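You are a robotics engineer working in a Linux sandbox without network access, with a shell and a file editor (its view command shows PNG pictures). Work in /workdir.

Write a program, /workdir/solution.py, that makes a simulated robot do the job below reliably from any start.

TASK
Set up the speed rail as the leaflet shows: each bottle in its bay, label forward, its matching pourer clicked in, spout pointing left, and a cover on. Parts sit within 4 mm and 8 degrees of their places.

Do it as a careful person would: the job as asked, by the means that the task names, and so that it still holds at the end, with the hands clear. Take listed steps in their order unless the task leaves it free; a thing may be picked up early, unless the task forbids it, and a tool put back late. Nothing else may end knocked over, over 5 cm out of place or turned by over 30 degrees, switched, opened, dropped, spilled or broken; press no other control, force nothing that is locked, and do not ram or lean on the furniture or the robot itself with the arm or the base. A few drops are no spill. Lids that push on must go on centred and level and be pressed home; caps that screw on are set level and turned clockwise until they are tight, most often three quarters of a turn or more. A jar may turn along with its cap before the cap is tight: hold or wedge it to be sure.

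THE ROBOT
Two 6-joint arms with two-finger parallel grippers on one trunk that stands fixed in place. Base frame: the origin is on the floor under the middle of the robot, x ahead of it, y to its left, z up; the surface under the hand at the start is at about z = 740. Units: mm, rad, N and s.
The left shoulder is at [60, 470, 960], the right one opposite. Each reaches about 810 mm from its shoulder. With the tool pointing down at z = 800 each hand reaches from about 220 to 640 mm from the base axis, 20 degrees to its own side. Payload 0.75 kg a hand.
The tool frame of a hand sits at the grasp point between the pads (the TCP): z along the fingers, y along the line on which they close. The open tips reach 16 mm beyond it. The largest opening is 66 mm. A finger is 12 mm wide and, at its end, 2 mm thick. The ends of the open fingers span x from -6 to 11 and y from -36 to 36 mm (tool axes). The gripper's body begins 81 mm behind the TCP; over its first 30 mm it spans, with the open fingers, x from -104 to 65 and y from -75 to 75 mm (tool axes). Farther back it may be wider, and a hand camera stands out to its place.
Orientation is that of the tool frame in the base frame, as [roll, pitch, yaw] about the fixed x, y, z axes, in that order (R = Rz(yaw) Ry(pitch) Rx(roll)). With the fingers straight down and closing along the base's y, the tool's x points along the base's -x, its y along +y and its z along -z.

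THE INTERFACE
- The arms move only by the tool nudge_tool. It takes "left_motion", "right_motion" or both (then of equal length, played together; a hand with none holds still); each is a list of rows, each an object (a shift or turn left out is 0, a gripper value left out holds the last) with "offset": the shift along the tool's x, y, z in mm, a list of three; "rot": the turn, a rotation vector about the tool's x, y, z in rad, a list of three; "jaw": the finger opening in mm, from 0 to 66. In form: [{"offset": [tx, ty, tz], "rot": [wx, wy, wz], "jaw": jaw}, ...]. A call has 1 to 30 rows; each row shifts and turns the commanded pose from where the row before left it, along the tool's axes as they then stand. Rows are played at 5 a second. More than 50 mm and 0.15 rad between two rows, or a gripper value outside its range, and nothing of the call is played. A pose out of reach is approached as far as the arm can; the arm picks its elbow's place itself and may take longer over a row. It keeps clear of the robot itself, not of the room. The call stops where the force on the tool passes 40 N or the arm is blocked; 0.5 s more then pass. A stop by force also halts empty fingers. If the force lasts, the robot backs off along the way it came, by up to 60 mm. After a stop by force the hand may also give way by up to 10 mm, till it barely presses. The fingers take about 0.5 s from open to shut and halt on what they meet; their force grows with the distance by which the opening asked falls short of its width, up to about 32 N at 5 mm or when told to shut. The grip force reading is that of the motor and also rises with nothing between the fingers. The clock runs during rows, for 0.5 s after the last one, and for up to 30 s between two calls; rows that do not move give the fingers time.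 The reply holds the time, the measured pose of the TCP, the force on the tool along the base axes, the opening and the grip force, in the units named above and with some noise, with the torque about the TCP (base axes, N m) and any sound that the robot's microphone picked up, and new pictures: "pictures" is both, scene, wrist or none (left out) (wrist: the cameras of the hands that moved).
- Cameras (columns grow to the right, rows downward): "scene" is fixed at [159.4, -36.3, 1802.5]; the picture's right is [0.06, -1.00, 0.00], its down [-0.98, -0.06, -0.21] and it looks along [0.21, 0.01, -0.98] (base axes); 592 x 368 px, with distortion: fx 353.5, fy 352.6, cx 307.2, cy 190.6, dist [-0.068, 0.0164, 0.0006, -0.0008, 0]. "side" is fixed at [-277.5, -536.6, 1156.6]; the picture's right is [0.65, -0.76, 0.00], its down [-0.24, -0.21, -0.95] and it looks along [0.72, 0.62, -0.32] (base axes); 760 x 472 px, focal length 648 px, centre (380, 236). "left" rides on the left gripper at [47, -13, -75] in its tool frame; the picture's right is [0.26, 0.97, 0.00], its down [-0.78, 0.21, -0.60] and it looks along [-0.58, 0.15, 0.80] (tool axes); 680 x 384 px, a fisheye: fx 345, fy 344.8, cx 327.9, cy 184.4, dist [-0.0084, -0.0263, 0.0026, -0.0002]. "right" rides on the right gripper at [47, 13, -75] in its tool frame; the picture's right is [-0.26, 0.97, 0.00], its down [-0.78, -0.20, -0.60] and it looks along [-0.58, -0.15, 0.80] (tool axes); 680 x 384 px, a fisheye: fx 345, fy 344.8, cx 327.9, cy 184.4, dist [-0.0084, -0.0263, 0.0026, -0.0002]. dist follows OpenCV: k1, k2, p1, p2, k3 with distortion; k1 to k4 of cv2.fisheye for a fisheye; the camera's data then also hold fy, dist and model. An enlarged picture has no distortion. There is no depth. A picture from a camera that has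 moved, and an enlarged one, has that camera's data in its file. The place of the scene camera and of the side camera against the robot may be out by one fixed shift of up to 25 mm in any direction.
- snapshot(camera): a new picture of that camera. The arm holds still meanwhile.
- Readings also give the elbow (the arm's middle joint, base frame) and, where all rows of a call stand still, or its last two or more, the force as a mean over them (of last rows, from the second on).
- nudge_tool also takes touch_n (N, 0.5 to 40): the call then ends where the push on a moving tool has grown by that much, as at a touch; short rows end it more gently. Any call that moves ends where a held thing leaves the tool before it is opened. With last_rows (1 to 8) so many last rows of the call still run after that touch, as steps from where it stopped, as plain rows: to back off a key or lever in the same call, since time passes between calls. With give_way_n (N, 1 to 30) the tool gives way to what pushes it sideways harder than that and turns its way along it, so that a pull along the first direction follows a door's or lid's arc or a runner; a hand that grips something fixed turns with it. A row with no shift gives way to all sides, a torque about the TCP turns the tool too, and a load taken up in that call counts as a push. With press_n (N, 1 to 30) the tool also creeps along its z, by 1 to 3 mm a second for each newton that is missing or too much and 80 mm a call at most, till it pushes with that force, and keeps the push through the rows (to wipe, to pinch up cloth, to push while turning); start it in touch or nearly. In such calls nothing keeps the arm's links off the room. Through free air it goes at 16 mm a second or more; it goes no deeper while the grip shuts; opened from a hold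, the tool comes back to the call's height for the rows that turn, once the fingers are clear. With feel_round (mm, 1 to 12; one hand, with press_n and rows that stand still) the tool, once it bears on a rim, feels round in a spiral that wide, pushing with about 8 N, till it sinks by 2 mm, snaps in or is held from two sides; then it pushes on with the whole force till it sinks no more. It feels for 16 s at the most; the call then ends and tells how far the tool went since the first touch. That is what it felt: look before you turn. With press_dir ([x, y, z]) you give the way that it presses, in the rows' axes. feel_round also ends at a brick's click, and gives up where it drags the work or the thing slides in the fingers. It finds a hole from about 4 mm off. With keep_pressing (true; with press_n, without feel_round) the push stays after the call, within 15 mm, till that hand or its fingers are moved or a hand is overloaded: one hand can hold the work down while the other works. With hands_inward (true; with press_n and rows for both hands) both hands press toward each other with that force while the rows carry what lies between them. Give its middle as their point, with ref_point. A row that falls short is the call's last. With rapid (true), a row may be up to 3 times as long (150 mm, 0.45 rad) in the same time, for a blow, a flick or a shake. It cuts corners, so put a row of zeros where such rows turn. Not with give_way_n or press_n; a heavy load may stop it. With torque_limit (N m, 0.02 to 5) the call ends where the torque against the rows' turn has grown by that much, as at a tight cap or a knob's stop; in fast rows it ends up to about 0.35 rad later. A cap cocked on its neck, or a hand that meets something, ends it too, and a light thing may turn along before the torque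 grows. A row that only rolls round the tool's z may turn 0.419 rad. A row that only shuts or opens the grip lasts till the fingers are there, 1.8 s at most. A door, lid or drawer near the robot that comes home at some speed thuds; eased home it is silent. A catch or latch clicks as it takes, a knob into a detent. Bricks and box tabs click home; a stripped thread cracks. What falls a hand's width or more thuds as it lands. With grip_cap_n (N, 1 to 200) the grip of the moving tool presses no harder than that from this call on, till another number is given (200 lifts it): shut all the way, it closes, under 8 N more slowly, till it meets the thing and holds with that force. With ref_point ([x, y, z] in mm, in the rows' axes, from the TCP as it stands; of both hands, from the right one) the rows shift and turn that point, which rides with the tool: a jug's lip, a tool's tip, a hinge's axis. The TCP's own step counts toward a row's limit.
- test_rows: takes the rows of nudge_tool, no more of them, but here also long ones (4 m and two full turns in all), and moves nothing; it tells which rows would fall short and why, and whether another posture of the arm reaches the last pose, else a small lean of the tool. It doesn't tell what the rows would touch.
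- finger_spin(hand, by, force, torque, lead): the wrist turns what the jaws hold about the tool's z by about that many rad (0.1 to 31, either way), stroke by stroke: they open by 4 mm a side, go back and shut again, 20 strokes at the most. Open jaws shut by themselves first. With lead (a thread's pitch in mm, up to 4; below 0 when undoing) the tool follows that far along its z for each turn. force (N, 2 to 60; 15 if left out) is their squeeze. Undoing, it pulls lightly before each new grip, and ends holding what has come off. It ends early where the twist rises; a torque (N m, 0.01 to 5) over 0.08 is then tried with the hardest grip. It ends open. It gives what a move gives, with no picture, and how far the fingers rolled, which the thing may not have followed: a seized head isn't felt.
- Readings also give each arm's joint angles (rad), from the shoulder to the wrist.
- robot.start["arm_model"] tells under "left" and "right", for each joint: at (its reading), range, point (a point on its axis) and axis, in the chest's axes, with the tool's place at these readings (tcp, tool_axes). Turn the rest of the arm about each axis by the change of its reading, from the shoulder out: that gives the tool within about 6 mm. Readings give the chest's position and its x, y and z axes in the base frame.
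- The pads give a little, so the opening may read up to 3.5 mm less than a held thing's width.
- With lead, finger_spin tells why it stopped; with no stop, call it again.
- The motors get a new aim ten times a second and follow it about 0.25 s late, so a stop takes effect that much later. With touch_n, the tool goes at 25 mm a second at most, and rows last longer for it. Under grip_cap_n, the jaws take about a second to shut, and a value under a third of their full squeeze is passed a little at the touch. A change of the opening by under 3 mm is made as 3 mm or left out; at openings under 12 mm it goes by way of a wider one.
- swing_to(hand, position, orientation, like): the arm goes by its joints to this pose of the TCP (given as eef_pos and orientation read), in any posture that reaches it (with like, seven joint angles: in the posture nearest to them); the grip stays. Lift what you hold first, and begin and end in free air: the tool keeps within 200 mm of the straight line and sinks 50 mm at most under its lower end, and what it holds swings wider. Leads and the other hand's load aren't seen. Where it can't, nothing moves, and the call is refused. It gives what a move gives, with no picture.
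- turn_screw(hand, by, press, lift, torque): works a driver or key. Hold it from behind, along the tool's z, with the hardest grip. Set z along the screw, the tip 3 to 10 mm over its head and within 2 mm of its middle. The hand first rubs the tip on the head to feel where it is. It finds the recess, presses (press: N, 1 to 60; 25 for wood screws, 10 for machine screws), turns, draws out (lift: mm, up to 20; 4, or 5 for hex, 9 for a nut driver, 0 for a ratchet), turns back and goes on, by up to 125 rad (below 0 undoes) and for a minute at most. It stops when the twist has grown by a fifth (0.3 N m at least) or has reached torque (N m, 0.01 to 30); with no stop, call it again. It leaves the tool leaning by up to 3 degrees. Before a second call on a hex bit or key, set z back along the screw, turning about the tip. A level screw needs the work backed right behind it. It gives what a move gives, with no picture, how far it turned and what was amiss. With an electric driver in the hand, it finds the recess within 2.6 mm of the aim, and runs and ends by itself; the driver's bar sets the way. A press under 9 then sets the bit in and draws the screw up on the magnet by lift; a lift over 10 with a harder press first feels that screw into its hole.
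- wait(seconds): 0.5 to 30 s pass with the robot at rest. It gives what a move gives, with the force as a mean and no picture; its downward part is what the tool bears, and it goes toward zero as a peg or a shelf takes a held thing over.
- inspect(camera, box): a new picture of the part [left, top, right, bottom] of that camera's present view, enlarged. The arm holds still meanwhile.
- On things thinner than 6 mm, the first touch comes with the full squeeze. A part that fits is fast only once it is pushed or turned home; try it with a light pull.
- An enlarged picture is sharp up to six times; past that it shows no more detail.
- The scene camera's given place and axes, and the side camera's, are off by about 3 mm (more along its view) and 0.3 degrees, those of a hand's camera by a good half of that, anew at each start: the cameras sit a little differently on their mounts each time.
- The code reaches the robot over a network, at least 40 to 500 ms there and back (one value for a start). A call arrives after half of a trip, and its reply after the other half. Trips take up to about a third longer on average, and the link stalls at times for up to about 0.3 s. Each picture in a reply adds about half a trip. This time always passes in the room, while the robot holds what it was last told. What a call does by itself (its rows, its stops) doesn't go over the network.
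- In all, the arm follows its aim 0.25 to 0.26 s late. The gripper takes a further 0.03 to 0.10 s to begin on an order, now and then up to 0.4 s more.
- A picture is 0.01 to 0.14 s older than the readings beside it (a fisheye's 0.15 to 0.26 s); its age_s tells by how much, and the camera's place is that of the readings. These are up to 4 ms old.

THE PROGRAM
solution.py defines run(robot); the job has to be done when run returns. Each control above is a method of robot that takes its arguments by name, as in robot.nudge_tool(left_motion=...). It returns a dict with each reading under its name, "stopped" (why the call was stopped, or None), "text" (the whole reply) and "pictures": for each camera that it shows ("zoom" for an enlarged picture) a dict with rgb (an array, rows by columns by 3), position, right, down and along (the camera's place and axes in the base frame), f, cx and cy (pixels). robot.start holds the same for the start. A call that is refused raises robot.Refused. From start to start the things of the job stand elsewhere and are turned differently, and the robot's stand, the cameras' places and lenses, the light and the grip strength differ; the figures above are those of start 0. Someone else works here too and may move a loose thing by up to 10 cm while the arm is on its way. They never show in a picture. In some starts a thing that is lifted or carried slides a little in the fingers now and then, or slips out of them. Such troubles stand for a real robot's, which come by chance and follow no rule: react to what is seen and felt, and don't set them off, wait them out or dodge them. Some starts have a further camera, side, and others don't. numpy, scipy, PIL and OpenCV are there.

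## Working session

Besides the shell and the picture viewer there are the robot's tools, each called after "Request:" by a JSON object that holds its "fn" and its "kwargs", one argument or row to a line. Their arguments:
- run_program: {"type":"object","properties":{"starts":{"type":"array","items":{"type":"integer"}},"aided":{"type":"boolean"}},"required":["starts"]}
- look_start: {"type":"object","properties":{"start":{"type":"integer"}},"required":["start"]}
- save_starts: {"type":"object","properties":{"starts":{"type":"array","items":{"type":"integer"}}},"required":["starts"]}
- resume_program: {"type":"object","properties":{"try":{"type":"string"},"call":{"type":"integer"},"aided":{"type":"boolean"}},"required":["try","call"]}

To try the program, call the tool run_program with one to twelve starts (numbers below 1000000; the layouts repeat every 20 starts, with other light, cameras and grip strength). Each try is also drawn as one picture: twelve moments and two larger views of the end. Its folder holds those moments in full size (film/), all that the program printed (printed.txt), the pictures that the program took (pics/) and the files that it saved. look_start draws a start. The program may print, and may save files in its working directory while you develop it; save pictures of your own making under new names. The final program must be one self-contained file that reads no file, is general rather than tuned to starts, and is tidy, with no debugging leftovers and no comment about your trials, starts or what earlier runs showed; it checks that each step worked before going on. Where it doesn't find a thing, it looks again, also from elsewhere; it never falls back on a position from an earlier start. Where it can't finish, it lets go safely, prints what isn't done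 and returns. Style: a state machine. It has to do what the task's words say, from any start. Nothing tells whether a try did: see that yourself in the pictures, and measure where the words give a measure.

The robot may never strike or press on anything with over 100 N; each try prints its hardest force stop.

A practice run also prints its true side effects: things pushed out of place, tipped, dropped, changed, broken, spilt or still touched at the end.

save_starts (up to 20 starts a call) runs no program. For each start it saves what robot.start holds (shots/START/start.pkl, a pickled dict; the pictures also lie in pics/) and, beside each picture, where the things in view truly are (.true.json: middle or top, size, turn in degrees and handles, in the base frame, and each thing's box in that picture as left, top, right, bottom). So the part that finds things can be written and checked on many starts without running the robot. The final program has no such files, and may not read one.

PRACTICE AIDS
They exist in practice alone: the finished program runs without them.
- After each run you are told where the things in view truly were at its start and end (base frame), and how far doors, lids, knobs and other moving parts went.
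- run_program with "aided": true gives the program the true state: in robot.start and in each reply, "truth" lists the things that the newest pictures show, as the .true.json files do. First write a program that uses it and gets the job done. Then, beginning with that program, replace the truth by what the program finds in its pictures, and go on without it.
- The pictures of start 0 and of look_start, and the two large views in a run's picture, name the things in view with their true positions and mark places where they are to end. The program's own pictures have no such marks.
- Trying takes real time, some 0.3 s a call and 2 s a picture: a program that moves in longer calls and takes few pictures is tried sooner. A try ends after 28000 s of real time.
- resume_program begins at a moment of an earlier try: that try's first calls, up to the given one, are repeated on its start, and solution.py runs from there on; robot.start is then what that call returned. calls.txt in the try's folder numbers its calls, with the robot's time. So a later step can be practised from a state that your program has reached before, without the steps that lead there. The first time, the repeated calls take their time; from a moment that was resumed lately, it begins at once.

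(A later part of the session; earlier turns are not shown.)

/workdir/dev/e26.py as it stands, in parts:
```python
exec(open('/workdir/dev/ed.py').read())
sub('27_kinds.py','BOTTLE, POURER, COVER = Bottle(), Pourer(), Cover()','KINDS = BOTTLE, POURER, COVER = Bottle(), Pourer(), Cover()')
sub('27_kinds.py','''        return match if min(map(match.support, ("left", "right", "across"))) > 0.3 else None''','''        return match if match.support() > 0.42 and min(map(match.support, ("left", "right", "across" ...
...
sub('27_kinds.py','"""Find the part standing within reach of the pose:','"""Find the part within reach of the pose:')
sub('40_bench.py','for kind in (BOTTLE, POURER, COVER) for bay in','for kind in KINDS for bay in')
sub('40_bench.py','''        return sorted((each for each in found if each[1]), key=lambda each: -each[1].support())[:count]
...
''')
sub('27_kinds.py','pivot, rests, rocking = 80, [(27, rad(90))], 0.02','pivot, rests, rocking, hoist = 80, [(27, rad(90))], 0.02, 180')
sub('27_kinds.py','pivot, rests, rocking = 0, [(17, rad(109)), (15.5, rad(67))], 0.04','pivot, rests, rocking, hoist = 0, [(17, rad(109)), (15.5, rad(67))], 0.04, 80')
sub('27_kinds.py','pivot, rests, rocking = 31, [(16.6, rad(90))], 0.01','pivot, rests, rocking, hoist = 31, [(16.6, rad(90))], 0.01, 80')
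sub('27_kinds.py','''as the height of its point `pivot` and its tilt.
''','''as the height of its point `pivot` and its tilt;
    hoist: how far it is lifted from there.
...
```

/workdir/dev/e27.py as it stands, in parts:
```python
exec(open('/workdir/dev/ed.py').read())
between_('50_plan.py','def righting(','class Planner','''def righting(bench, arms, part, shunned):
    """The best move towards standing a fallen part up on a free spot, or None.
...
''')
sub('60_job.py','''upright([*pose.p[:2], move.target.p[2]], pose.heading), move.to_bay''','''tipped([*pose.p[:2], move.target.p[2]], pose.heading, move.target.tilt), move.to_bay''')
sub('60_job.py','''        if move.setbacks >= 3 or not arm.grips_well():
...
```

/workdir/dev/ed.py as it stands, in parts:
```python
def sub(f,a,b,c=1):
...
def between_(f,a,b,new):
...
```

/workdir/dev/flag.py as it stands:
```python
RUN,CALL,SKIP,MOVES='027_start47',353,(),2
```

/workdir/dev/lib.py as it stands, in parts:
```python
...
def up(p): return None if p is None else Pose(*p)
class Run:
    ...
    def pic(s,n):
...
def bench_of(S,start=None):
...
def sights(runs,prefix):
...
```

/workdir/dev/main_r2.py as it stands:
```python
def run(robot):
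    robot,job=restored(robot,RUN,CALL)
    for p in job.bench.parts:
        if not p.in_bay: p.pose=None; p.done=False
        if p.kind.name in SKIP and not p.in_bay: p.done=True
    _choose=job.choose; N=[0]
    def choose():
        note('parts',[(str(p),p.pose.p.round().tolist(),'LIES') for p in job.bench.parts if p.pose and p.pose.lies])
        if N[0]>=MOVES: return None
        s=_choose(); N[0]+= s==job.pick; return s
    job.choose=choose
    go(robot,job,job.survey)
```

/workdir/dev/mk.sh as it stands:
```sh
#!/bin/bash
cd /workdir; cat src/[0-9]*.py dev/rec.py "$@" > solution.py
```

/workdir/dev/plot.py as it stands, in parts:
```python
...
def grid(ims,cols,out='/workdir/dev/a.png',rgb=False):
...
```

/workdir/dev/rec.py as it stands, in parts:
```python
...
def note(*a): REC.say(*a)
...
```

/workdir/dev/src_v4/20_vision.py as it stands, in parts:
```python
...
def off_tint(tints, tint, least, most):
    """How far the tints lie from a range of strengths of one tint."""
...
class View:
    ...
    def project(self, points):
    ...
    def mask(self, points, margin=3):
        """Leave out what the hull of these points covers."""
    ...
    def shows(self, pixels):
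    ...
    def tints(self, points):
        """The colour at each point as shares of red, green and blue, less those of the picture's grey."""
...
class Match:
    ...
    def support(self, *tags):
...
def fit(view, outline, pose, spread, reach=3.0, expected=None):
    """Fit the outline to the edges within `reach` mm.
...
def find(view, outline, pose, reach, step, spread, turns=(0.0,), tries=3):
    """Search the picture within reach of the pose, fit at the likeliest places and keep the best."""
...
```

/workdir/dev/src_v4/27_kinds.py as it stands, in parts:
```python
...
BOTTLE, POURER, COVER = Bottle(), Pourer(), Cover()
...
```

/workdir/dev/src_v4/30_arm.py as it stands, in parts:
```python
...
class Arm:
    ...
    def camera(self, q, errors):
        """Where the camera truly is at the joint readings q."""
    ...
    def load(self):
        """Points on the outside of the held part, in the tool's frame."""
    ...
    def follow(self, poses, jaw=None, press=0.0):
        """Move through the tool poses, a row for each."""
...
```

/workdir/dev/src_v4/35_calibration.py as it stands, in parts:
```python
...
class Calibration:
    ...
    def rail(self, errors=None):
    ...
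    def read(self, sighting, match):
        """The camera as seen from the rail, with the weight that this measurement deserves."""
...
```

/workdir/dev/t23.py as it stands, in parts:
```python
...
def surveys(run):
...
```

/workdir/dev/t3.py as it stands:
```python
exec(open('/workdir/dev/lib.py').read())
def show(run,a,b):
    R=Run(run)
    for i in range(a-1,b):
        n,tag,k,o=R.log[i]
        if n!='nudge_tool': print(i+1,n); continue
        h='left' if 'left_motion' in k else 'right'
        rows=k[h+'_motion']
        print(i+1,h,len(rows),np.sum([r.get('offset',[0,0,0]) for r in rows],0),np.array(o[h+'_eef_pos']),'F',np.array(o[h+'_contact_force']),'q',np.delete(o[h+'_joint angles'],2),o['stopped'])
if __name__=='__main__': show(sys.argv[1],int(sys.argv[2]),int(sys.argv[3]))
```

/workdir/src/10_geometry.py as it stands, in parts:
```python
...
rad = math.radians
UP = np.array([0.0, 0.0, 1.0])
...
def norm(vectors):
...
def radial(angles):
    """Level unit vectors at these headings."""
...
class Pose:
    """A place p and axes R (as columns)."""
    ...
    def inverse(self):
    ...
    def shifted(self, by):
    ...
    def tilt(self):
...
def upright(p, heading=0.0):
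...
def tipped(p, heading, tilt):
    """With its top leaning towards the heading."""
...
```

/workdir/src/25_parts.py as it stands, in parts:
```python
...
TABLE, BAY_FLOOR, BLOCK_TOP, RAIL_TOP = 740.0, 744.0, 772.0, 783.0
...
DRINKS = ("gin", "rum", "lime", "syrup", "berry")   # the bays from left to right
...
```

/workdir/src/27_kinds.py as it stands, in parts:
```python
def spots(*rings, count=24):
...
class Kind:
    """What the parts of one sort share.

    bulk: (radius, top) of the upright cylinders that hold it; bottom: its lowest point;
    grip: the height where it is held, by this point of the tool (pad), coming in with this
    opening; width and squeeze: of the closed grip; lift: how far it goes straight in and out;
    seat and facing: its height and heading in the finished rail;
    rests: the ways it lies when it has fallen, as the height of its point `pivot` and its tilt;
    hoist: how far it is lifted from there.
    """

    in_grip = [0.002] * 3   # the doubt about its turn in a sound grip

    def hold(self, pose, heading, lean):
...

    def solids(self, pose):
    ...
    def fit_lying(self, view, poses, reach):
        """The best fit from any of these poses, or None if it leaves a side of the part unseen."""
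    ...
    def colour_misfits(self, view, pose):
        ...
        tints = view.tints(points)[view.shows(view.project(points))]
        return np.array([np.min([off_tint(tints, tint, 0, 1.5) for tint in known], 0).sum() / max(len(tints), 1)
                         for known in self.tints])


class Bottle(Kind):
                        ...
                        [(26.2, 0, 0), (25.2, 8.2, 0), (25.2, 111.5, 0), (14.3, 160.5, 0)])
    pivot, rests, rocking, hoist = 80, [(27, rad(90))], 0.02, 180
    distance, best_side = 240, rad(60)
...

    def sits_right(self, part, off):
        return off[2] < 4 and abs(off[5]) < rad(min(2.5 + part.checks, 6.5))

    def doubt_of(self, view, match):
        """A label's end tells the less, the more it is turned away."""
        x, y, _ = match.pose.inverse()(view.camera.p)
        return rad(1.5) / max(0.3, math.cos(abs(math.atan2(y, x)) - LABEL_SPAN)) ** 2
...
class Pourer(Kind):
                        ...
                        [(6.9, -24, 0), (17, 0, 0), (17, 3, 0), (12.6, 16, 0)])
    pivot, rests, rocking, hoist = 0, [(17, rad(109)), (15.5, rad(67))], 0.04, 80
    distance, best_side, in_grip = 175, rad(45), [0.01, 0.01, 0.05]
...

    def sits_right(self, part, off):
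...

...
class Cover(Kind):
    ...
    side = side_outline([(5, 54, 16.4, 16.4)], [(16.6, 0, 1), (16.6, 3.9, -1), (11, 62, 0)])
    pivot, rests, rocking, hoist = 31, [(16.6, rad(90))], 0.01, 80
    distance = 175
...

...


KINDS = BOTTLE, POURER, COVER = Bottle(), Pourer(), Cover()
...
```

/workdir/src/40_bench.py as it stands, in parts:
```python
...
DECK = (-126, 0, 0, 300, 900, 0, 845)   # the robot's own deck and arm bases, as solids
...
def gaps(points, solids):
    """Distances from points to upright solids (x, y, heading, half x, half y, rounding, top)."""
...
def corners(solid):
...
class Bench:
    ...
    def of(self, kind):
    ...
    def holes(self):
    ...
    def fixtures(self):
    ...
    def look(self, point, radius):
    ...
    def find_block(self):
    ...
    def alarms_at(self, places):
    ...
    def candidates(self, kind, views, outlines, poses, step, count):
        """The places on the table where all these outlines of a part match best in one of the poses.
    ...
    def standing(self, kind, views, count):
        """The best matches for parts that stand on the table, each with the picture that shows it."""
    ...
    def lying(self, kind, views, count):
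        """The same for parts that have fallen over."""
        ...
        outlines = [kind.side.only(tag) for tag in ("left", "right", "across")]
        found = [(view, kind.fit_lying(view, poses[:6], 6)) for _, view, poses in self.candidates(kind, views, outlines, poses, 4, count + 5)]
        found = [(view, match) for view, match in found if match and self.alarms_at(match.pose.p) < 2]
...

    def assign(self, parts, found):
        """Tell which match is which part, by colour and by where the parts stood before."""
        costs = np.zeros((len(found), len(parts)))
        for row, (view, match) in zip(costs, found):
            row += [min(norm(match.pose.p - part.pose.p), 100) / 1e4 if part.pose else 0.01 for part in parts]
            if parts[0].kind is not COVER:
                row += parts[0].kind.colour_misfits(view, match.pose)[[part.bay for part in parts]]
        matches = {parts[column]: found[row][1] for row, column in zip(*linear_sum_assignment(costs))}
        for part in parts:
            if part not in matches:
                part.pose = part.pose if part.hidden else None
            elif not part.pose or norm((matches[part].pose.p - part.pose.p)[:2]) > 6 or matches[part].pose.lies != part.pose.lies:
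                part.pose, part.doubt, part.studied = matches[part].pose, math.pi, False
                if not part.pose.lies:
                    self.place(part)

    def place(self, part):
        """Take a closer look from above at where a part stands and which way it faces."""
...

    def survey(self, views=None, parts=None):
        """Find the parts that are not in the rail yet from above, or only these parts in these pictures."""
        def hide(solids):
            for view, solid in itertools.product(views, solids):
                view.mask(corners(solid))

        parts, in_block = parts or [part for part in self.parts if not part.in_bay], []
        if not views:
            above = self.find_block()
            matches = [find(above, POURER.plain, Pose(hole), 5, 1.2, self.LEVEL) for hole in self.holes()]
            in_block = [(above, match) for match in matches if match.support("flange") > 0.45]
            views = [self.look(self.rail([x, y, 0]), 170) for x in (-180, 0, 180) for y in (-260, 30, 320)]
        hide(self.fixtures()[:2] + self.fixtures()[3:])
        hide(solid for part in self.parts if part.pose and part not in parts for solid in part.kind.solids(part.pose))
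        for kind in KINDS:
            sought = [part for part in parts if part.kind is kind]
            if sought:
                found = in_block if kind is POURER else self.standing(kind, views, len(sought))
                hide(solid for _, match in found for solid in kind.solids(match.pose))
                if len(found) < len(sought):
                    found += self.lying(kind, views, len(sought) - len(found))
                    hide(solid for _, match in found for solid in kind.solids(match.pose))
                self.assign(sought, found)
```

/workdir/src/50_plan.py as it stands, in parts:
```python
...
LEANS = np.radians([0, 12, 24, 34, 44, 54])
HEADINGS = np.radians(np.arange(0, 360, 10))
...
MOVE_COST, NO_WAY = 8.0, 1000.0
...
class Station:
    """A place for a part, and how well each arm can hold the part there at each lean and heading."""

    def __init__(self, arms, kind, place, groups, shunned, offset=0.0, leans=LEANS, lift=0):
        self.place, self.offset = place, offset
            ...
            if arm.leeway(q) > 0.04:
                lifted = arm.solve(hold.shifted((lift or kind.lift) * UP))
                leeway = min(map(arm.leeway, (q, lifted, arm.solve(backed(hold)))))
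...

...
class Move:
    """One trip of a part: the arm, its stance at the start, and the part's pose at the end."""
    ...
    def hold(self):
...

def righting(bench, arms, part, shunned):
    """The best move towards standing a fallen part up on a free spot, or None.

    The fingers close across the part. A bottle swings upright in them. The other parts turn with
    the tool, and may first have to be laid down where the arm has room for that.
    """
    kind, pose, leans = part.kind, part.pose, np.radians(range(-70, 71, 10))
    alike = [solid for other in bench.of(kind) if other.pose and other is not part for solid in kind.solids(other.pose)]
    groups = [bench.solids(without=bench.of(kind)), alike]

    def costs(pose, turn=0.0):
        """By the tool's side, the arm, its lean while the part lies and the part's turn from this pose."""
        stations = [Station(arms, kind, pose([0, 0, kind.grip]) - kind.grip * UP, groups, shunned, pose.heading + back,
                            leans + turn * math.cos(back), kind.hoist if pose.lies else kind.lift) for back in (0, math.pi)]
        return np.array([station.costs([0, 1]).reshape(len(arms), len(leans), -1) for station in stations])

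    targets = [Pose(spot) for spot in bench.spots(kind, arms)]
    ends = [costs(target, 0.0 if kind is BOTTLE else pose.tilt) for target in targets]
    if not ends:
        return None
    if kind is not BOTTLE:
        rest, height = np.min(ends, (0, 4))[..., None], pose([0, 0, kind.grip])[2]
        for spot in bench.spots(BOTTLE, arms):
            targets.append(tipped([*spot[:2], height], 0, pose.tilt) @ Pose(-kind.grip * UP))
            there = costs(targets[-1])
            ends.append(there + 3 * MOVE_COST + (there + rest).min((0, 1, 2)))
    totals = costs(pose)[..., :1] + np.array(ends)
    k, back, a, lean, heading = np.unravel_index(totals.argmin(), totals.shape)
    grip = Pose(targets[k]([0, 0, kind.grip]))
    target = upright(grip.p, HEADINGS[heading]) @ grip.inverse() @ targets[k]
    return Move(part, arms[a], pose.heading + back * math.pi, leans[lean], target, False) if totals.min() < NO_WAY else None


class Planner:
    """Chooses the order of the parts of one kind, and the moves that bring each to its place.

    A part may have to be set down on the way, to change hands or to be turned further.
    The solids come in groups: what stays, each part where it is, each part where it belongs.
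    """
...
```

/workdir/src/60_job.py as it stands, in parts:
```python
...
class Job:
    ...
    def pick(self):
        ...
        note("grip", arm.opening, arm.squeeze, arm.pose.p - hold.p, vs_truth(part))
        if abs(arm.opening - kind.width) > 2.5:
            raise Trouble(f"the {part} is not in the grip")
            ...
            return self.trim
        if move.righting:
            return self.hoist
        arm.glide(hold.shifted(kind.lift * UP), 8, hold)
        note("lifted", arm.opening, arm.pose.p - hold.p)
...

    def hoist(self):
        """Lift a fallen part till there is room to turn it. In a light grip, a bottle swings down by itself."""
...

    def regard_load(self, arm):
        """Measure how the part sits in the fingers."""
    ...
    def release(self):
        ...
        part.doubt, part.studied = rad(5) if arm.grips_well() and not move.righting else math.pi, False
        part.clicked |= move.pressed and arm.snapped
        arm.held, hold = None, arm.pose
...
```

```bash
cd /workdir; python dev/t3.py 030_start47 64 76 | cut -c1-170; python - <<'EOF'
exec(open('/workdir/dev/lib.py').read())
R=Run('030_start47')
for i in range(70,75): o=R.log[i][3]; print(i+1,o['right_gripper_width'],o['right_grasp_force'])
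ims=[cv2.imread(f) for f in sorted(glob.glob(R.dir+'/sk/0059*')+glob.glob(R.dir+'/sk/0063*'))]
ims=[cv2.resize(i,(450,450)) for i in ims]+[R.pic(n)['rgb'][...,::-1] for n in (3,)]
grid(ims,3)
EOF
```

```text
64 right 2 [-0.55  1.26 16.58] [252.5 -19.8 809.5] F [ 0.3 -0.8  3.6] q [1.15 0.69 1.38 0.05 1.13 2.79] None
65 right 2 [ 0.74  0.98 14.96] [253.  -18.7 795.4] F [0.8 0.7 2.4] q [1.15 0.72 1.38 0.05 1.09 2.79] None
66 right 2 [ 0.19  0.53 15.39] [252.5 -18.3 780. ] F [0.7 0.7 3. ] q [1.15 0.75 1.39 0.05 1.06 2.79] None
67 right 2 [-0.01  0.74 15.17] [254.1 -18.7 766.7] F [0.6 0.5 4.9] q [1.15 0.77 1.39 0.04 1.03 2.79] None
68 right 1 [-0.72 -1.72  2.35] [253.8 -20.4 762.5] F [-0.5 -5.4  4.5] q [1.15 0.78 1.4  0.04 1.02 2.79] None
69 right 1 [ 2.32 -0.59 -5.56] [253.2 -21.5 762.7] F [ 0.7 -3.2 -0.8] q [1.15 0.78 1.4  0.04 1.03 2.8 ] None
70 right 1 [ 3.9  -0.22 -5.39] [252.8 -21.2 763.2] F [-0.6 -6.1 -2.3] q [1.15 0.78 1.39 0.04 1.03 2.79] None
71 right 1 [ 3.26 -0.17 -4.09] [247.8 -16.1 765.6] F [ 1.6  2.5 -2.8] q [1.16 0.78 1.38 0.04 1.03 2.79] None
72 right 3 [0 0 0] [247.3 -15.5 765.8] F [ 1.   1.8 -0.7] q [1.16 0.78 1.38 0.04 1.03 2.79] None
73 right 3 [0 0 0] [247.  -15.2 766. ] F [2.  4.7 0.3] q [1.16 0.78 1.38 0.04 1.03 2.78] None
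74 right 30 [   3.9   -14.36 -193.69] [242.8  -9.2 921.3] F [-0.3 -1.9 -1.2] q [1.18 0.56 1.23 0.04 1.39 2.79] stopped in row 25 (right hand): the held thing left the too
75 right 3 [0 0 0] [242.7  -9.5 921.5] F [-2.9 -4.9 -1.9] q [1.18 0.56 1.23 0.04 1.4  2.79] None
76 right 7 [ -1.88  -3.66 -64.11] [241.2 -11.3 973.5] F [ 0.1  0.9 -4.5] q [1.18 0.54 1.08 0.05 1.58 2.79] None
71 51.5 0.0
72 24.9 26.9
73 25.2 11.1
74 0.0 20.7
75 51.5 0.0
```

View /workdir/dev/a.png

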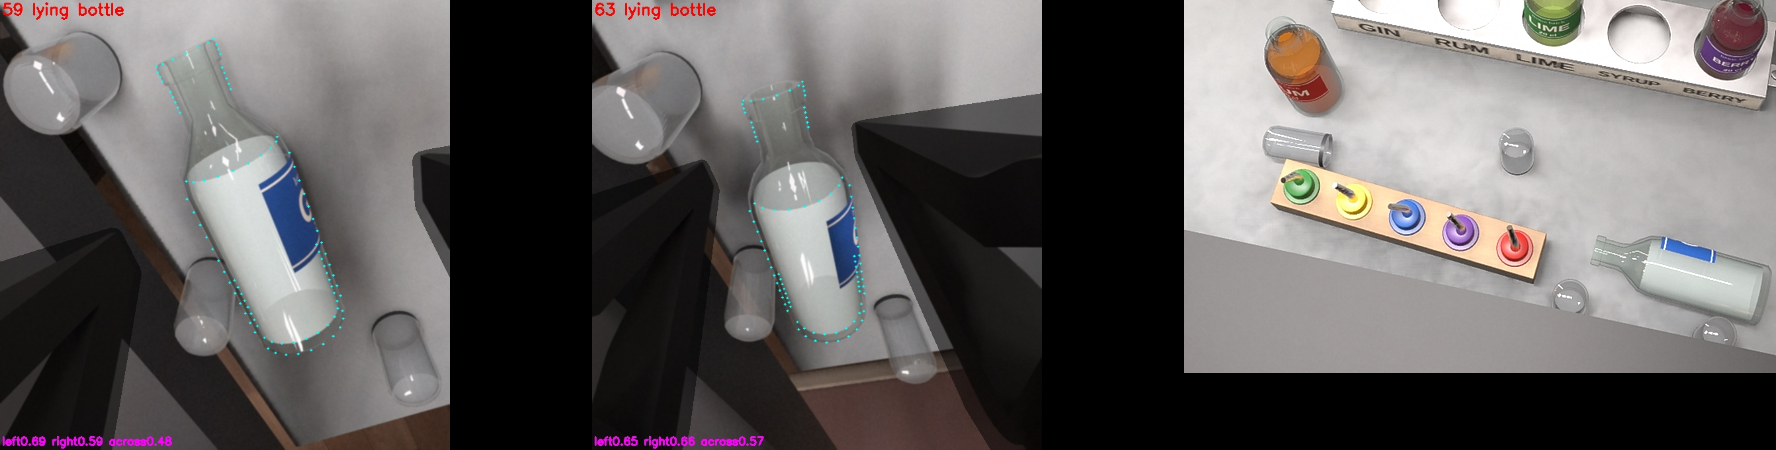

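```bash
cd /workdir; cat > dev/e28.py <<'EOF'
exec(open('/workdir/dev/ed.py').read())
sub('27_kinds.py','''    def sits_right(self, part, off):
        return off[2] < 3
''','''    def sits_right(self, part, off):
        return off[2] < 3

    def colour_misfits(self, view, pose):
        return np.zeros(len(DRINKS))
''')
between_('40_bench.py','    def assign(self','    def place(self','''    def assign(self, parts, found):
        """Tell which find (a pose with its colour misfits) is which part, also by where the parts were before."""
        costs = np.zeros((len(found), len(parts)))
        for row, (pose, misfits) in zip(costs, found):
            row += [misfits[part.bay] + (min(norm(pose.p - part.pose.p), 100) / 1e4 if part.pose else 0.01) for part in parts]
        poses = {parts[column]: found[row][0] for row, column in zip(*linear_sum_assignment(costs))}
        for part in parts:
            if part not in poses:
                part.pose = part.pose if part.hidden else None
            elif not part.pose or norm((poses[part].p - part.pose.p)[:2]) > 6 or poses[part].lies != part.pose.lies:
                part.pose, part.doubt, part.studied = poses[part], math.pi, False
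                if not part.pose.lies:
                    self.place(part)

''')
between_('40_bench.py','''        def hide(solids):''',None,'''        def hide(solids):
            for view, solid in itertools.product(views, solids):
                view.mask(corners(solid))

        def take(kind, matches):
            finds = [(match.pose, kind.colour_misfits(view, match.pose)) for view, match in matches]
            hide(solid for pose, _ in finds for solid in kind.solids(pose))
            return finds

        parts, in_block = parts or [part for part in self.parts if not part.in_bay], []
        if not views:
            above = self.find_block()
            matches = [find(above, POURER.plain, Pose(hole), 5, 1.2, self.LEVEL) for hole in self.holes()]
            in_block = [(above, match) for match in matches if match.support("flange") > 0.45]
            views = [self.look(self.rail([x, y, 0]), 170) for x in (-180, 0, 180) for y in (-260, 30, 320)]
        hide([DECK, *self.fixtures()[:2], *self.fixtures()[3:]])
        hide(solid for part in self.parts if part.pose and part not in parts for solid in part.kind.solids(part.pose))
        for kind in KINDS:
            sought = [part for part in parts if part.kind is kind]
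            if sought:
                found = take(kind, in_block if kind is POURER else self.standing(kind, views, len(sought)))
                if len(found) < len(sought):
                    found += take(kind, self.lying(kind, views, len(sought) - len(found)))
                self.assign(sought, found)
''')
EOF
python dev/e28.py; cat > dev/t28.py <<'EOF'
exec(open('/workdir/dev/lib.py').read())
ims=[]
for run,n in (('030_start47',3),('028_start2',None),('028_start0',None),('029_start6',None)):
    R=Run(run); ST=pickle.load(open(R.dir+'/states.pkl','rb')); S=ST[max(ST)][1]
    n=n or [k for k in R.files if R.log[k-1][2]['camera']=='scene'][-8 if '028' in run else -21]
    v=R.view(n,up(S['corr'])); print(v.camera.p); v.mask(corners(DECK)); im=np.clip(v.image,0,255).astype(np.uint8); im[v.free==0,0]=200; ims.append(im[...,::-1])
grid(ims,2)
EOF
python dev/t28.py
```

```text
[  48.82   22.49 1760.11]
[ 278.     16.42 2129.11]
[ 169.95  -38.99 1799.73]
[  50.67  -79.58 1819.67]
```

View /workdir/dev/a.png

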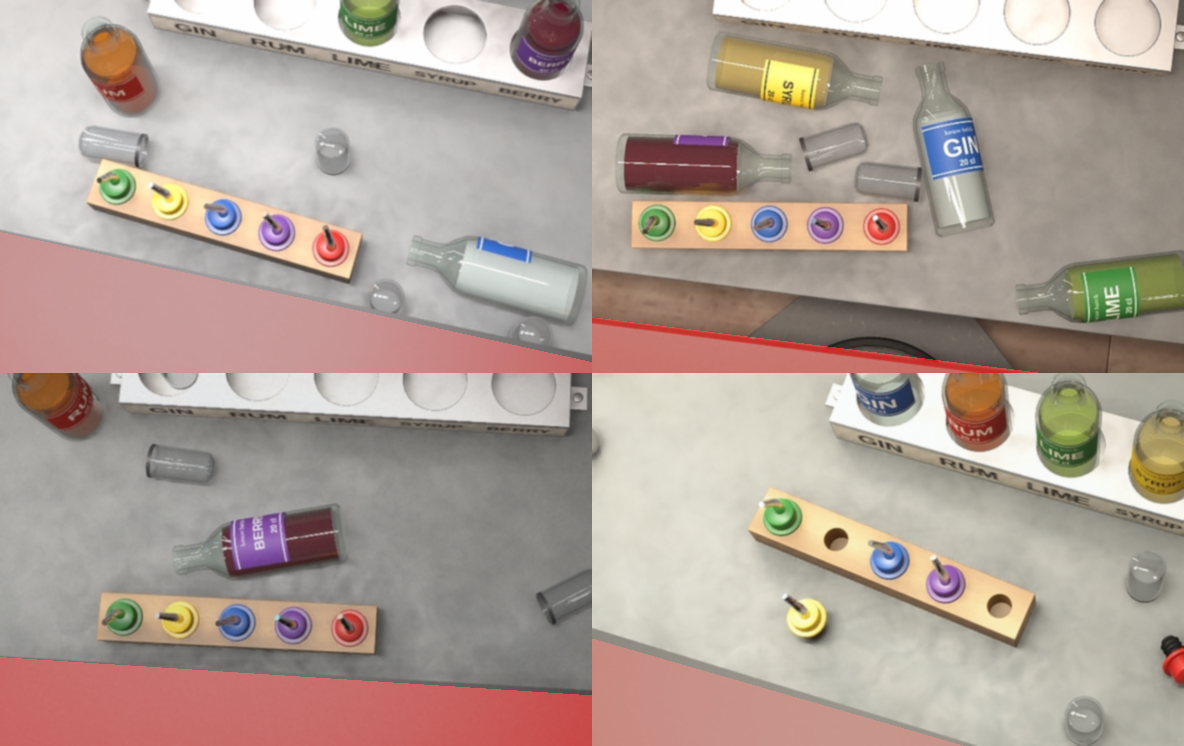

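```bash
cd /workdir; for r in 028_start3 028_start2 028_start0 029_start4 029_start5 029_start6 029_start9; do echo $r $(grep -o "^\[[0-9]*\] LANDED" runs/$r/out.txt | tr -d 'LANDED\n'); done; echo "RUN,CALL,SKIP,MOVES='028_start3',$(grep -o "^\[[0-9]*\] LANDED" runs/028_start3/out.txt | sed -n 5p | tr -dc 0-9),(),5" > dev/flag.py; cat dev/flag.py; dev/mk.sh dev/flag.py dev/resume.py dev/main_r2.py
```

```text
028_start3 [135] [170] [196] [224] [251] [276] [321] [345] [367] [394]
028_start2 [132] [160] [187] [213] [240] [268] [294] [319] [343]
028_start0 [132] [158] [186] [213] [239] [263] [289] [315] [340] [368]
029_start4 [597] [623] [652] [675] [698] [722] [750] [775] [799] [824]
029_start5 [499] [532] [563] [589]
029_start6 [481] [505] [534] [557]
029_start9 [488] [514] [536] [561]
RUN,CALL,SKIP,MOVES='028_start3',251,(),5
```

Request:
{"fn": "resume_program", "kwargs": {
  "try": "028_start3",
  "call": 251,
  "aided": true
}}

```text
start 3: the program ran to its end; ended at 1392 s after 359 calls; force stops 0; side effects: rail bottle gin was dropped, not set down; rail bottle rum was dropped, not set down; rail bottle berry was dropped, not set down; rail bottle syrup was dropped, not set down; picture: runs/031_start3/film.png
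truly, at the start (base frame, mm): gin batch bottle middle [587.0, -181.0, 820.0], turned 8.0 degrees; dust cover middle [327.0, 191.0, 771.0], turned 56.0 degrees; rum batch bottle middle [372.0, 402.0, 820.0], turned 91.0 degrees; dust cover middle [366.0, -89.0, 771.0], turned -130.0 degrees; lime batch bottle middle [442.0, -144.0, 820.0], turned 62.0 degrees; dust cover middle [365.0, -177.0, 771.0], turned 65.0 degrees; syrup batch bottle middle [484.0, 424.0, 820.0], turned -34.0 degrees; dust cover middle [228.0, -120.0, 771.0], turned 100.0 degrees; berry batch bottle middle [357.0, 500.0, 820.0], turned -55.0 degrees; dust cover middle [237.0, -195.0, 771.0], turned 67.0 degrees; blue pourer middle [236.0, 238.0, 789.0], turned -61.0 degrees; red pourer middle [234.0, 134.0, 789.0], turned -141.0 degrees; green pourer middle [238.0, 342.0, 789.0], turned -16.0 degrees; yellow pourer middle [237.0, 290.0, 789.0], turned -91.0 degrees; purple pourer middle [235.0, 186.0, 789.0], turned -111.0 degrees; pourer block middle [236.0, 238.0, 756.0], turned -91.0 degrees
truly, at the end (base frame, mm): gin batch bottle middle [474.0, -206.0, 820.0], turned 57.0 degrees; dust cover middle [282.0, 26.0, 771.0], turned -165.0 degrees; rum batch bottle middle [462.0, 225.0, 824.0], turned -90.0 degrees; dust cover middle [366.0, -89.0, 771.0], turned -130.0 degrees; lime batch bottle middle [417.0, -235.0, 766.0], turned 177.0 degrees; dust cover middle [365.0, -177.0, 771.0], turned 65.0 degrees; syrup batch bottle middle [597.0, 431.0, 820.0], turned 8.0 degrees; dust cover middle [228.0, -120.0, 771.0], turned 100.0 degrees; berry batch bottle middle [354.0, 77.0, 820.0], turned -140.0 degrees; dust cover middle [237.0, -195.0, 771.0], turned 67.0 degrees; blue pourer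 middle [206.0, 224.0, 789.0], turned -52.0 degrees; red pourer middle [214.0, 124.0, 789.0], turned -139.0 degrees; green pourer middle [197.0, 330.0, 789.0], turned 19.0 degrees; yellow pourer middle [201.0, 277.0, 789.0], turned -102.0 degrees; purple pourer middle [211.0, 176.0, 789.0], turned -116.0 degrees; ice strainer middle [250.0, 750.0, 765.0], turned 90.0 degrees
truly, parts that move: light switch rocker turns from -7 (shut) to 7 (open) degrees: 7 at the start, 7 to 7 on the way, 7 at the end
pick: the gin bottle is not in the grip
check: the gin bottle is not where it was set down
hoist: stopped in row 26 (left hand): the held thing left the tool; the commanded pose is now the measured one
hoist: stopped in row 27 (left hand): the held thing left the tool; the commanded pose is now the measured one
Not done: the gin bottle.
Not done: the lime bottle.
Not done: the syrup bottle.
Not done: the berry bottle.
Not done: the gin pourer.
Not done: the rum pourer.
Not done: the lime pourer.
Not done: the syrup pourer.
Not done: the berry pourer.
Not done: the gin cover.
Not done: the rum cover.
Not done: the lime cover.
Not done: the syrup cover.
Not done: the berry cover.
```

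```bash
cd /workdir; cat > dev/show.sh <<'EOF'
#!/bin/bash
grep -v "  down\|  see\|  press\|entry\|missing \[\]" /workdir/runs/$1/out.txt | cut -c1-${2:-190} | head -${3:-70}
EOF
chmod +x dev/show.sh; dev/show.sh 031_start3
```

```text
[16] parts [('gin bottle', [412.0, 190.0, 767.0], 'LIES'), ('rum bottle', [377.0, 314.0, 766.0], 'LIES'), ('syrup bottle', [555.0, 300.0, 767.0], 'LIES'), ('berry bottle', [354.0, 169.0, 767
[16] MOVE gin bottle left [-160.03   10.    110.03] [411.9  189.63 767.06] [357.19  53.52 740.  ] False
[20] sight 0.0 gin bottle: [-63.02 395.6   25.71] -127±180
[20] parts [('gin bottle', [411.0, 190.0, 766.0], 'LIES'), ('rum bottle', [377.0, 314.0, 766.0], 'LIES'), ('syrup bottle', [555.0, 300.0, 767.0], 'LIES'), ('berry bottle', [354.0, 169.0, 767
[20] MOVE gin bottle left [-159.82   10.    109.82] [410.98 189.6  765.71] [357.19  53.52 740.  ] False
[23] sight 0.0 gin bottle: [-55.97 399.48  25.4 ] -126±180
[27] at hold [ 0.67 -0.27  1.41]
[28] grip 23.2 23.6 [-0.2  -0.05  0.36] gin bottle: [-55.97 399.48  25.4 ] -126±180
[28] TROUBLE pick the gin bottle is not in the grip 
[44] parts [('gin bottle', [412.0, 190.0, 767.0], 'LIES'), ('rum bottle', [377.0, 314.0, 766.0], 'LIES'), ('syrup bottle', [555.0, 300.0, 767.0], 'LIES'), ('berry bottle', [318.0, 155.0, 767
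[44] MOVE gin bottle left [ 20.51 -10.    79.49] [411.77 190.18 766.94] [357.19  53.52 740.  ] False
[47] sight 0.0 gin bottle: [-61.86 395.68  29.5 ] -127±180
[47] parts [('gin bottle', [412.0, 190.0, 769.0], 'LIES'), ('rum bottle', [377.0, 314.0, 766.0], 'LIES'), ('syrup bottle', [555.0, 300.0, 767.0], 'LIES'), ('berry bottle', [318.0, 155.0, 767
[47] MOVE gin bottle left [ 20.37 -10.    79.63] [412.14 189.68 769.5 ] [357.19  53.52 740.  ] False
[49] sight 0.0 gin bottle: [-61.58 397.22  26.7 ] -126±180
[53] at hold [-0.87 -0.41 -0.62]
[54] grip 23.8 24.2 [-0.89 -0.51 -1.03] gin bottle: [-61.58 397.22  26.7 ] -126±180
[57] hoisted 23.4 8.3 [ -0.29  -0.96 180.03]
[59] in hand [-4.33 -0.24 -3.3 ] [0.01 1.62 0.  ] was [-202.68  342.44   51.68] -126.1 tilt 0 now [-207.01  342.2    48.37] -126.1 tilt 0
[62] in hand [-2.8  -2.34 -1.4 ] [-1.01  1.59 -0.  ] was [-117.65  259.16   61.55] -46.8 tilt 0 now [-120.45  256.82   60.15] -46.8 tilt 0
[79] sight None gin bottle: [-121.24  266.83    0.  ] -47±180
[82] sight None gin bottle: [-121.24  266.83    0.  ] -47±180
[85] sight None gin bottle: [-121.24  266.83    0.  ] -47±180
[85] TROUBLE check the gin bottle is not where it was set down 
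[101] missing ['gin bottle']
[140] searched ['gin bottle: None no truth']
[140] parts [('rum bottle', [377.0, 314.0, 766.0], 'LIES'), ('syrup bottle', [555.0, 300.0, 767.0], 'LIES')]
[140] MOVE rum bottle left [134.6  10.  165.4] [377.11 313.67 766.3 ] [308.22 163.98 740.  ] False
[143] sight 0.0 rum bottle: [ 61.64 -63.16  83.83] 179±180
[143] parts [('rum bottle', [377.0, 313.0, 770.0], 'LIES'), ('syrup bottle', [555.0, 300.0, 767.0], 'LIES')]
[143] MOVE rum bottle left [134.43  10.   165.57] [376.64 312.84 769.83] [308.22 163.98 740.  ] False
[145] sight 0.0 rum bottle: [ 62.51 -62.53  80.59] 180±180
[149] at hold [-1.12  0.05 -0.62]
[150] grip 24.6 23.4 [-1.22  0.61 -1.21] rum bottle: [ 62.51 -62.53  80.59] 180±180
[152] TROUBLE hoist stopped in row 26 (left hand): the held thing left the tool; the commanded pose is now the measured one 
[168] missing ['gin bottle']
[207] searched ['gin bottle: None no truth']
[207] parts [('syrup bottle', [555.0, 300.0, 767.0], 'LIES')]
[207] MOVE syrup bottle left [-111.26    0.     41.26] [554.54 300.28 767.04] [308.22 163.98 740.  ] False
[211] sight 0.0 syrup bottle: [-23.63 -83.07  84.7 ] -179±180
[211] parts [('syrup bottle', [552.0, 300.0, 771.0], 'LIES')]
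[211] MOVE syrup bottle left [-111.5    0.    41.5] [552.37 299.93 770.7 ] [308.22 163.98 740.  ] False
[213] sight 0.0 syrup bottle: [-23.73 -83.36  85.37] -179±180
[217] at hold [ 0.22  0.14 -0.3 ]
[218] grip 24.2 24.0 [-0.13  0.13 -1.31] syrup bottle: [-23.73 -83.36  85.37] -179±180
[220] TROUBLE hoist stopped in row 27 (left hand): the held thing left the tool; the commanded pose is now the measured one 
[237] missing ['gin bottle']
[276] searched ['gin bottle: None no truth']
[276] parts []
[276] MOVE rum bottle left [ 110.     12.   -107.63] [266.37 421.05 739.96] [463.73 217.52 744.  ] True
[279] sight 1.69 rum bottle: [ 5.26 -5.27  0.23] -0±2
[279] parts []
[279] MOVE rum bottle left [ 110.     12.   -109.13] [266.26 420.73 740.23] [463.73 217.52 744.  ] True
[281] sight 20.52 rum bottle: [ 5.2  -4.42  1.38] -0±2
[285] at hold [-0.29 -0.78  0.03]
[286] grip 26.6 24.2 [-0.14 -0.07 -0.62] rum bottle: [ 5.2  -5.42  1.38] -0±2
[287] lifted 26.6 [ 0.83  2.38 63.33]
[291] in hand [-0.64  0.01 -0.14] [ 0.01  0.21 -0.  ] was [ 4.1  -8.26  2.08] -0.5 tilt 0 now [ 3.47 -8.25  1.94] -0.5 tilt 0
[309] sight 1.83 rum bottle: [ 3.96 -7.02  0.75] -1±2
[309] CHECK rum bottle [2.23 0.45 0.75] 0.03 ([462.0, 225.0, 744.0], -180.0, 0)
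[320] missing ['gin bottle']
[359] searched ['gin bottle: None no truth']
[359] parts []
[359] END wall 922.57
```

```bash
cd /workdir; cat > dev/t29.py <<'EOF'
exec(open('/workdir/dev/t23.py').read().split("if __name__")[0])
R,out=surveys('028_start3'); big,S,T=out[5]; b=bench_of(S); V=[R.view(n,up(S['corr'])) for n in big]
for v in V:
    for s in [DECK]+b.fixtures()[:2]+b.fixtures()[3:]: v.mask(corners(s))
for sc,v,poses in b.candidates(BOTTLE,V,[BOTTLE.plain],[Pose()],3,6):
    m=fit(v,BOTTLE.plain,poses[0],b.LEVEL,4); print('%.2f'%sc,m.pose.p,'%.2f'%m.support())
P=np.array([440,-220,780.]); ims=[]
for v in sorted(V,key=lambda v:np.abs(v.project(P)/v.size-.5).max())[:2]:
    im=np.clip(v.image,0,255).astype(np.uint8); im[v.free==0,0]=200; ims.append(im[...,::-1])
grid(ims,2)
EOF
python dev/t29.py
```

```text
0.29 [ 475.02 -215.07  739.94] 0.61
0.19 [365.13 172.36 739.95] 0.36
0.15 [334.7  313.74 740.  ] 0.28
0.14 [233.9  612.88 739.99] 0.21
0.13 [300.4  150.98 739.99] 0.28
0.13 [256.76  20.91 739.99] 0.18
```

View /workdir/dev/a.png

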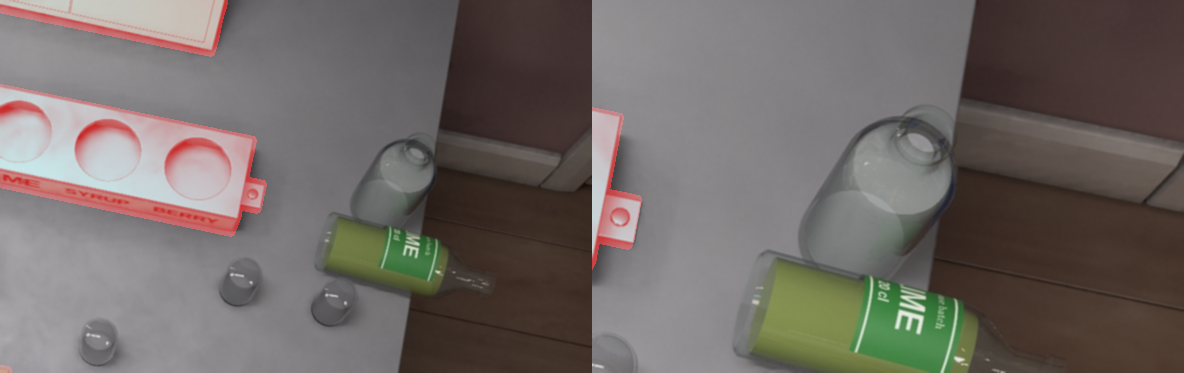

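```bash
cd /workdir; cat > dev/t30.py <<'EOF'
exec(open('/workdir/dev/t23.py').read().split("if __name__")[0])
COL=dict(zip(DRINKS,range(5)))|dict(zip(('blue','red','green','yellow','purple'),range(5)))
data=[]
def add(src,kind,v,pose,T):
    c=pose([0,0,80 if kind is BOTTLE else 16.7]); L=[t for t in T or [] if t['name'].endswith(kind.name) and norm(c-t['centre'])<20]
    if L:
        pts=pose(kind.colour_spots); data.append((src,kind.name,COL[L[0]['name'].split()[0]],v.tints(pts)[v.shows(v.project(pts))]))
runs=sorted(r.split('/')[-1] for r in glob.glob('/workdir/runs/02[1-7]_*') if '026' not in r)[int(sys.argv[1])::2]
for run in runs:
    try: R,out=surveys(run); big,S,T=out[1]
    except Exception as e: continue
    b=bench_of(S); V=[R.view(n,up(S['corr'])) for n in big]
    for p in b.parts:
        if p.pose and p.kind is not COVER and not p.in_bay:
            v=min(V,key=lambda v:np.abs(v.project(p.pose([0,0,p.kind.grip/2]))/v.size-.5).max()); add('above',p.kind,v,p.pose,T)
    for kind in (BOTTLE,POURER):
        for _,n,label,v,pose,T in sights([run],kind.name): add('hand',kind,v,pose,T)
pickle.dump(data,open(f'/tmp/col{sys.argv[1]}.pkl','wb'))
EOF
python dev/t30.py 0 & python dev/t30.py 1; wait; cat > dev/t31.py <<'EOF'
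exec(open('/workdir/dev/lib.py').read())
D=pickle.load(open('/tmp/col0.pkl','rb'))+pickle.load(open('/tmp/col1.pkl','rb'))
for kind in (BOTTLE,POURER):
  for src in ('above','hand'):
    for least in (0,.15,.25,.35,.5):
        M=[]
        for s,k,bay,t in D:
            if s==src and k==kind.name and len(t):
                m=np.array([np.min([off_tint(t,x,least,1.5) for x in known],0).mean() for known in kind.tints]); M.append((bay,np.delete(m,bay).min()-m[bay]))
        M=np.array(M); print(kind.name,src,least,len(M),'margin min/5% by bay',[(round(M[M[:,0]==b,1].min()*1000),round(np.quantile(M[M[:,0]==b,1],.05)*1000)) for b in range(5)])
EOF
python dev/t31.py
```

```text
bottle above 0 143 margin min/5% by bay [(-1, -1), (23, 32), (32, 33), (27, 29), (-1, 12)]
bottle above 0.15 143 margin min/5% by bay [(11, 13), (22, 27), (32, 33), (27, 29), (9, 14)]
bottle above 0.25 143 margin min/5% by bay [(25, 25), (18, 22), (33, 34), (27, 29), (14, 18)]
bottle above 0.35 143 margin min/5% by bay [(37, 37), (8, 15), (35, 35), (27, 28), (15, 21)]
bottle above 0.5 143 margin min/5% by bay [(55, 55), (-16, 0), (39, 39), (23, 27), (-4, 29)]
bottle hand 0 858 margin min/5% by bay [(-1, -1), (45, 56), (22, 29), (3, 14), (12, 18)]
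bottle hand 0.15 858 margin min/5% by bay [(4, 9), (38, 55), (23, 29), (3, 13), (12, 19)]
bottle hand 0.25 858 margin min/5% by bay [(13, 24), (33, 54), (23, 30), (1, 13), (13, 22)]
bottle hand 0.35 858 margin min/5% by bay [(27, 37), (27, 52), (25, 33), (-2, 9), (20, 27)]
bottle hand 0.5 858 margin min/5% by bay [(52, 55), (18, 50), (23, 34), (-2, 8), (27, 38)]
pourer above 0 165 margin min/5% by bay [(96, 98), (139, 148), (61, 63), (45, 49), (50, 53)]
pourer above 0.15 165 margin min/5% by bay [(95, 97), (139, 148), (61, 63), (46, 50), (50, 54)]
pourer above 0.25 165 margin min/5% by bay [(94, 96), (138, 147), (62, 63), (46, 50), (52, 56)]
pourer above 0.35 165 margin min/5% by bay [(93, 95), (133, 144), (64, 65), (46, 50), (56, 60)]
pourer above 0.5 165 margin min/5% by bay [(89, 91), (123, 131), (71, 71), (43, 48), (62, 65)]
pourer hand 0 482 margin min/5% by bay [(120, 134), (198, 210), (86, 90), (71, 104), (55, 63)]
pourer hand 0.15 482 margin min/5% by bay [(119, 132), (195, 209), (86, 91), (77, 105), (55, 65)]
pourer hand 0.25 482 margin min/5% by bay [(118, 131), (193, 207), (86, 93), (83, 106), (56, 66)]
pourer hand 0.35 482 margin min/5% by bay [(117, 130), (190, 200), (87, 94), (83, 111), (56, 68)]
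pourer hand 0.5 482 margin min/5% by bay [(115, 128), (180, 189), (92, 98), (81, 116), (57, 71)]
```

```bash
cd /workdir; cat > dev/e29.py <<'EOF'
exec(open('/workdir/dev/ed.py').read())
sub('27_kinds.py','off_tint(tints, tint, 0, 1.5) for tint in known','off_tint(tints, tint, 0.25, 1.5) for tint in known')
sub('27_kinds.py','pivot, rests, rocking, hoist = 80, [(27, rad(90))], 0.02, 180','pivot, rests, rocking = 80, [(27, rad(90))], 0.02')
sub('27_kinds.py','pivot, rests, rocking, hoist = 0, [(17, rad(109)), (15.5, rad(67))], 0.04, 80','pivot, rests, rocking = 0, [(17, rad(109)), (15.5, rad(67))], 0.04')
sub('27_kinds.py','pivot, rests, rocking, hoist = 31, [(16.6, rad(90))], 0.01, 80','pivot, rests, rocking = 31, [(16.6, rad(90))], 0.01')
sub('27_kinds.py',''' and its tilt;
    hoist: how far it is lifted from there.
''',''' and its tilt.
''')
sub('50_plan.py','offset=0.0, leans=LEANS, lift=0):','offset=0.0, leans=LEANS):')
sub('50_plan.py','hold.shifted((lift or kind.lift) * UP)','hold.shifted(kind.lift * UP)')
between_('40_bench.py','''        found = [(view, kind.fit_lying''','    def place(self','''        fits = [(view, kind.fit_lying(view, poses[:6], 6)) for _, view, poses in self.candidates(kind, views, outlines, poses, 4, count + 5)]
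        found = []
        for view, match in sorted((each for each in fits if each[1]), key=lambda each: -each[1].support()):
            taken = any(gaps(match.pose(kind.pivot * UP), kind.solids(other.pose)).min() < 5 for _, other in found)
            if not taken and self.alarms_at(match.pose.p) < 2:
                found.append((view, match))
        return found[:count]

    def assign(self, parts, found):
        """Tell which find (a pose with its colour misfits) is which part, also by where the parts were before."""
        costs = np.zeros((len(found), len(parts)))
        for row, (pose, misfits) in zip(costs, found):
            row += np.where(misfits < misfits.min() + 0.02, misfits, 1)[[part.bay for part in parts]]
            row += [min(norm(pose.p - part.pose.p), 100) / 1e4 if part.pose else 0.01 for part in parts]
        poses = {parts[column]: found[row][0] for row, column in zip(*linear_sum_assignment(costs)) if costs[row, column] < 1}
        for part in parts:
            if part not in poses:
                part.pose = part.pose if part.hidden else None
            elif not part.pose or norm((poses[part].p - part.pose.p)[:2]) > 6 or poses[part].lies != part.pose.lies:
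                part.pose, part.doubt, part.studied = poses[part], math.pi, False
                if not part.pose.lies:
                    self.place(part)

''')
between_('50_plan.py','def righting(','class Planner','''def righting(bench, arms, part, shunned):
    """The best move towards standing a fallen part up, or None. The fingers close across the part.

    A bottle is raised where it lies, and swivels in the fingers. The other parts turn with the
    tool, and may first have to be laid down where the arm has room for that.
    """
    kind, pose, leans = part.kind, part.pose, np.radians(range(-70, 71, 10))
    alike = [solid for other in bench.of(kind) if other.pose and other is not part for solid in kind.solids(other.pose)]
    groups = [bench.solids(without=bench.of(kind)), alike]

    def costs(pose, turn=0.0):
        """By the tool's side, the arm, its lean while the part lies and the part's turn from this pose."""
        stations = [Station(arms, kind, pose([0, 0, kind.grip]) - kind.grip * UP, groups, shunned, pose.heading + back,
                            leans + turn * math.cos(back)) for back in (0, math.pi)]
        return np.array([station.costs([0, 1]).reshape(len(arms), len(leans), -1) for station in stations])

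    if kind is BOTTLE:
        targets = [upright([*pose([0, 0, 55])[:2], TABLE], pose.heading)]
        ends = [costs(targets[0])[..., :1]]
    else:
        targets = [Pose(spot) for spot in bench.spots(kind, arms)]
        ends = [costs(target, pose.tilt) for target in targets]
        rest = np.min(ends, (0, 4), initial=NO_WAY)[..., None] if ends else NO_WAY
        for spot in bench.spots(BOTTLE, arms):
            targets.append(tipped([*spot[:2], pose([0, 0, kind.grip])[2]], 0, pose.tilt) @ Pose(-kind.grip * UP))
            there = costs(targets[-1])
            ends.append(there + 3 * MOVE_COST + (there + rest).min((0, 1, 2)))
    totals = np.array([costs(pose)[..., :1]]) + (ends or NO_WAY)
    k, back, a, lean, heading = np.unravel_index(totals.argmin(), totals.shape)
    if totals.min() >= NO_WAY:
        return None
    grip = Pose(targets[k]([0, 0, kind.grip]))
    target = upright(grip.p, HEADINGS[heading]) @ grip.inverse() @ targets[k]
    return Move(part, arms[a], pose.heading + back * math.pi, leans[lean], target, False)


''')
sub('50_plan.py','np.min(ends, (0, 4), initial=NO_WAY)','np.min(ends, (0, 4))')
sub('60_job.py','''        if move.righting:
            return self.hoist
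''','''        if kind is BOTTLE and move.righting:
            return self.stand_up
''')
between_('60_job.py','    def hoist(self)','    def regard_load','''    def stand_up(self):
        """Raise a fallen bottle by its neck. It swivels in a light grip, while its foot slides along and then stays."""
        move = self.move
        arm, hold, (radius, _) = move.arm, move.arm.pose, BOTTLE.bulk[0]
        tilts = np.radians(np.arange(87, -1, -3))
        ahead = np.interp(tilts, np.radians([35, 90]), [55 + radius, 0]) + BOTTLE.grip * np.sin(tilts) - radius * np.cos(tilts)
        heights = BOTTLE.grip * np.cos(tilts) + radius * np.sin(tilts)
        poses = [hold.shifted((x - BOTTLE.grip) * radial(move.origin.heading) + (z - radius - 1) * UP) for x, z in zip(ahead, heights)]
        arm.in_hand, move.pressed = poses[-1].inverse() @ upright(poses[-1](BOTTLE.pad) - BOTTLE.grip * UP), True
        arm.grip(0, 14)
        arm.follow(poses)
        note("stood", arm.opening, arm.squeeze, arm.pose.p - poses[-1].p, arm.force)
        return self.release

''')
sub('60_job.py','if abs(arm.opening - kind.width) > 2.5:','if abs(arm.opening - kind.width) > (4 if move.righting else 2.5):')
sub('60_job.py','part.clicked |= move.pressed and arm.snapped','part.clicked |= move.pressed and arm.snapped and kind is POURER')
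EOF
python dev/e29.py; echo "RUN,CALL,SKIP,MOVES='028_start3',251,(),3" > dev/flag.py; dev/mk.sh dev/flag.py dev/resume.py dev/main_r2.py
```

```text
(no output)
```

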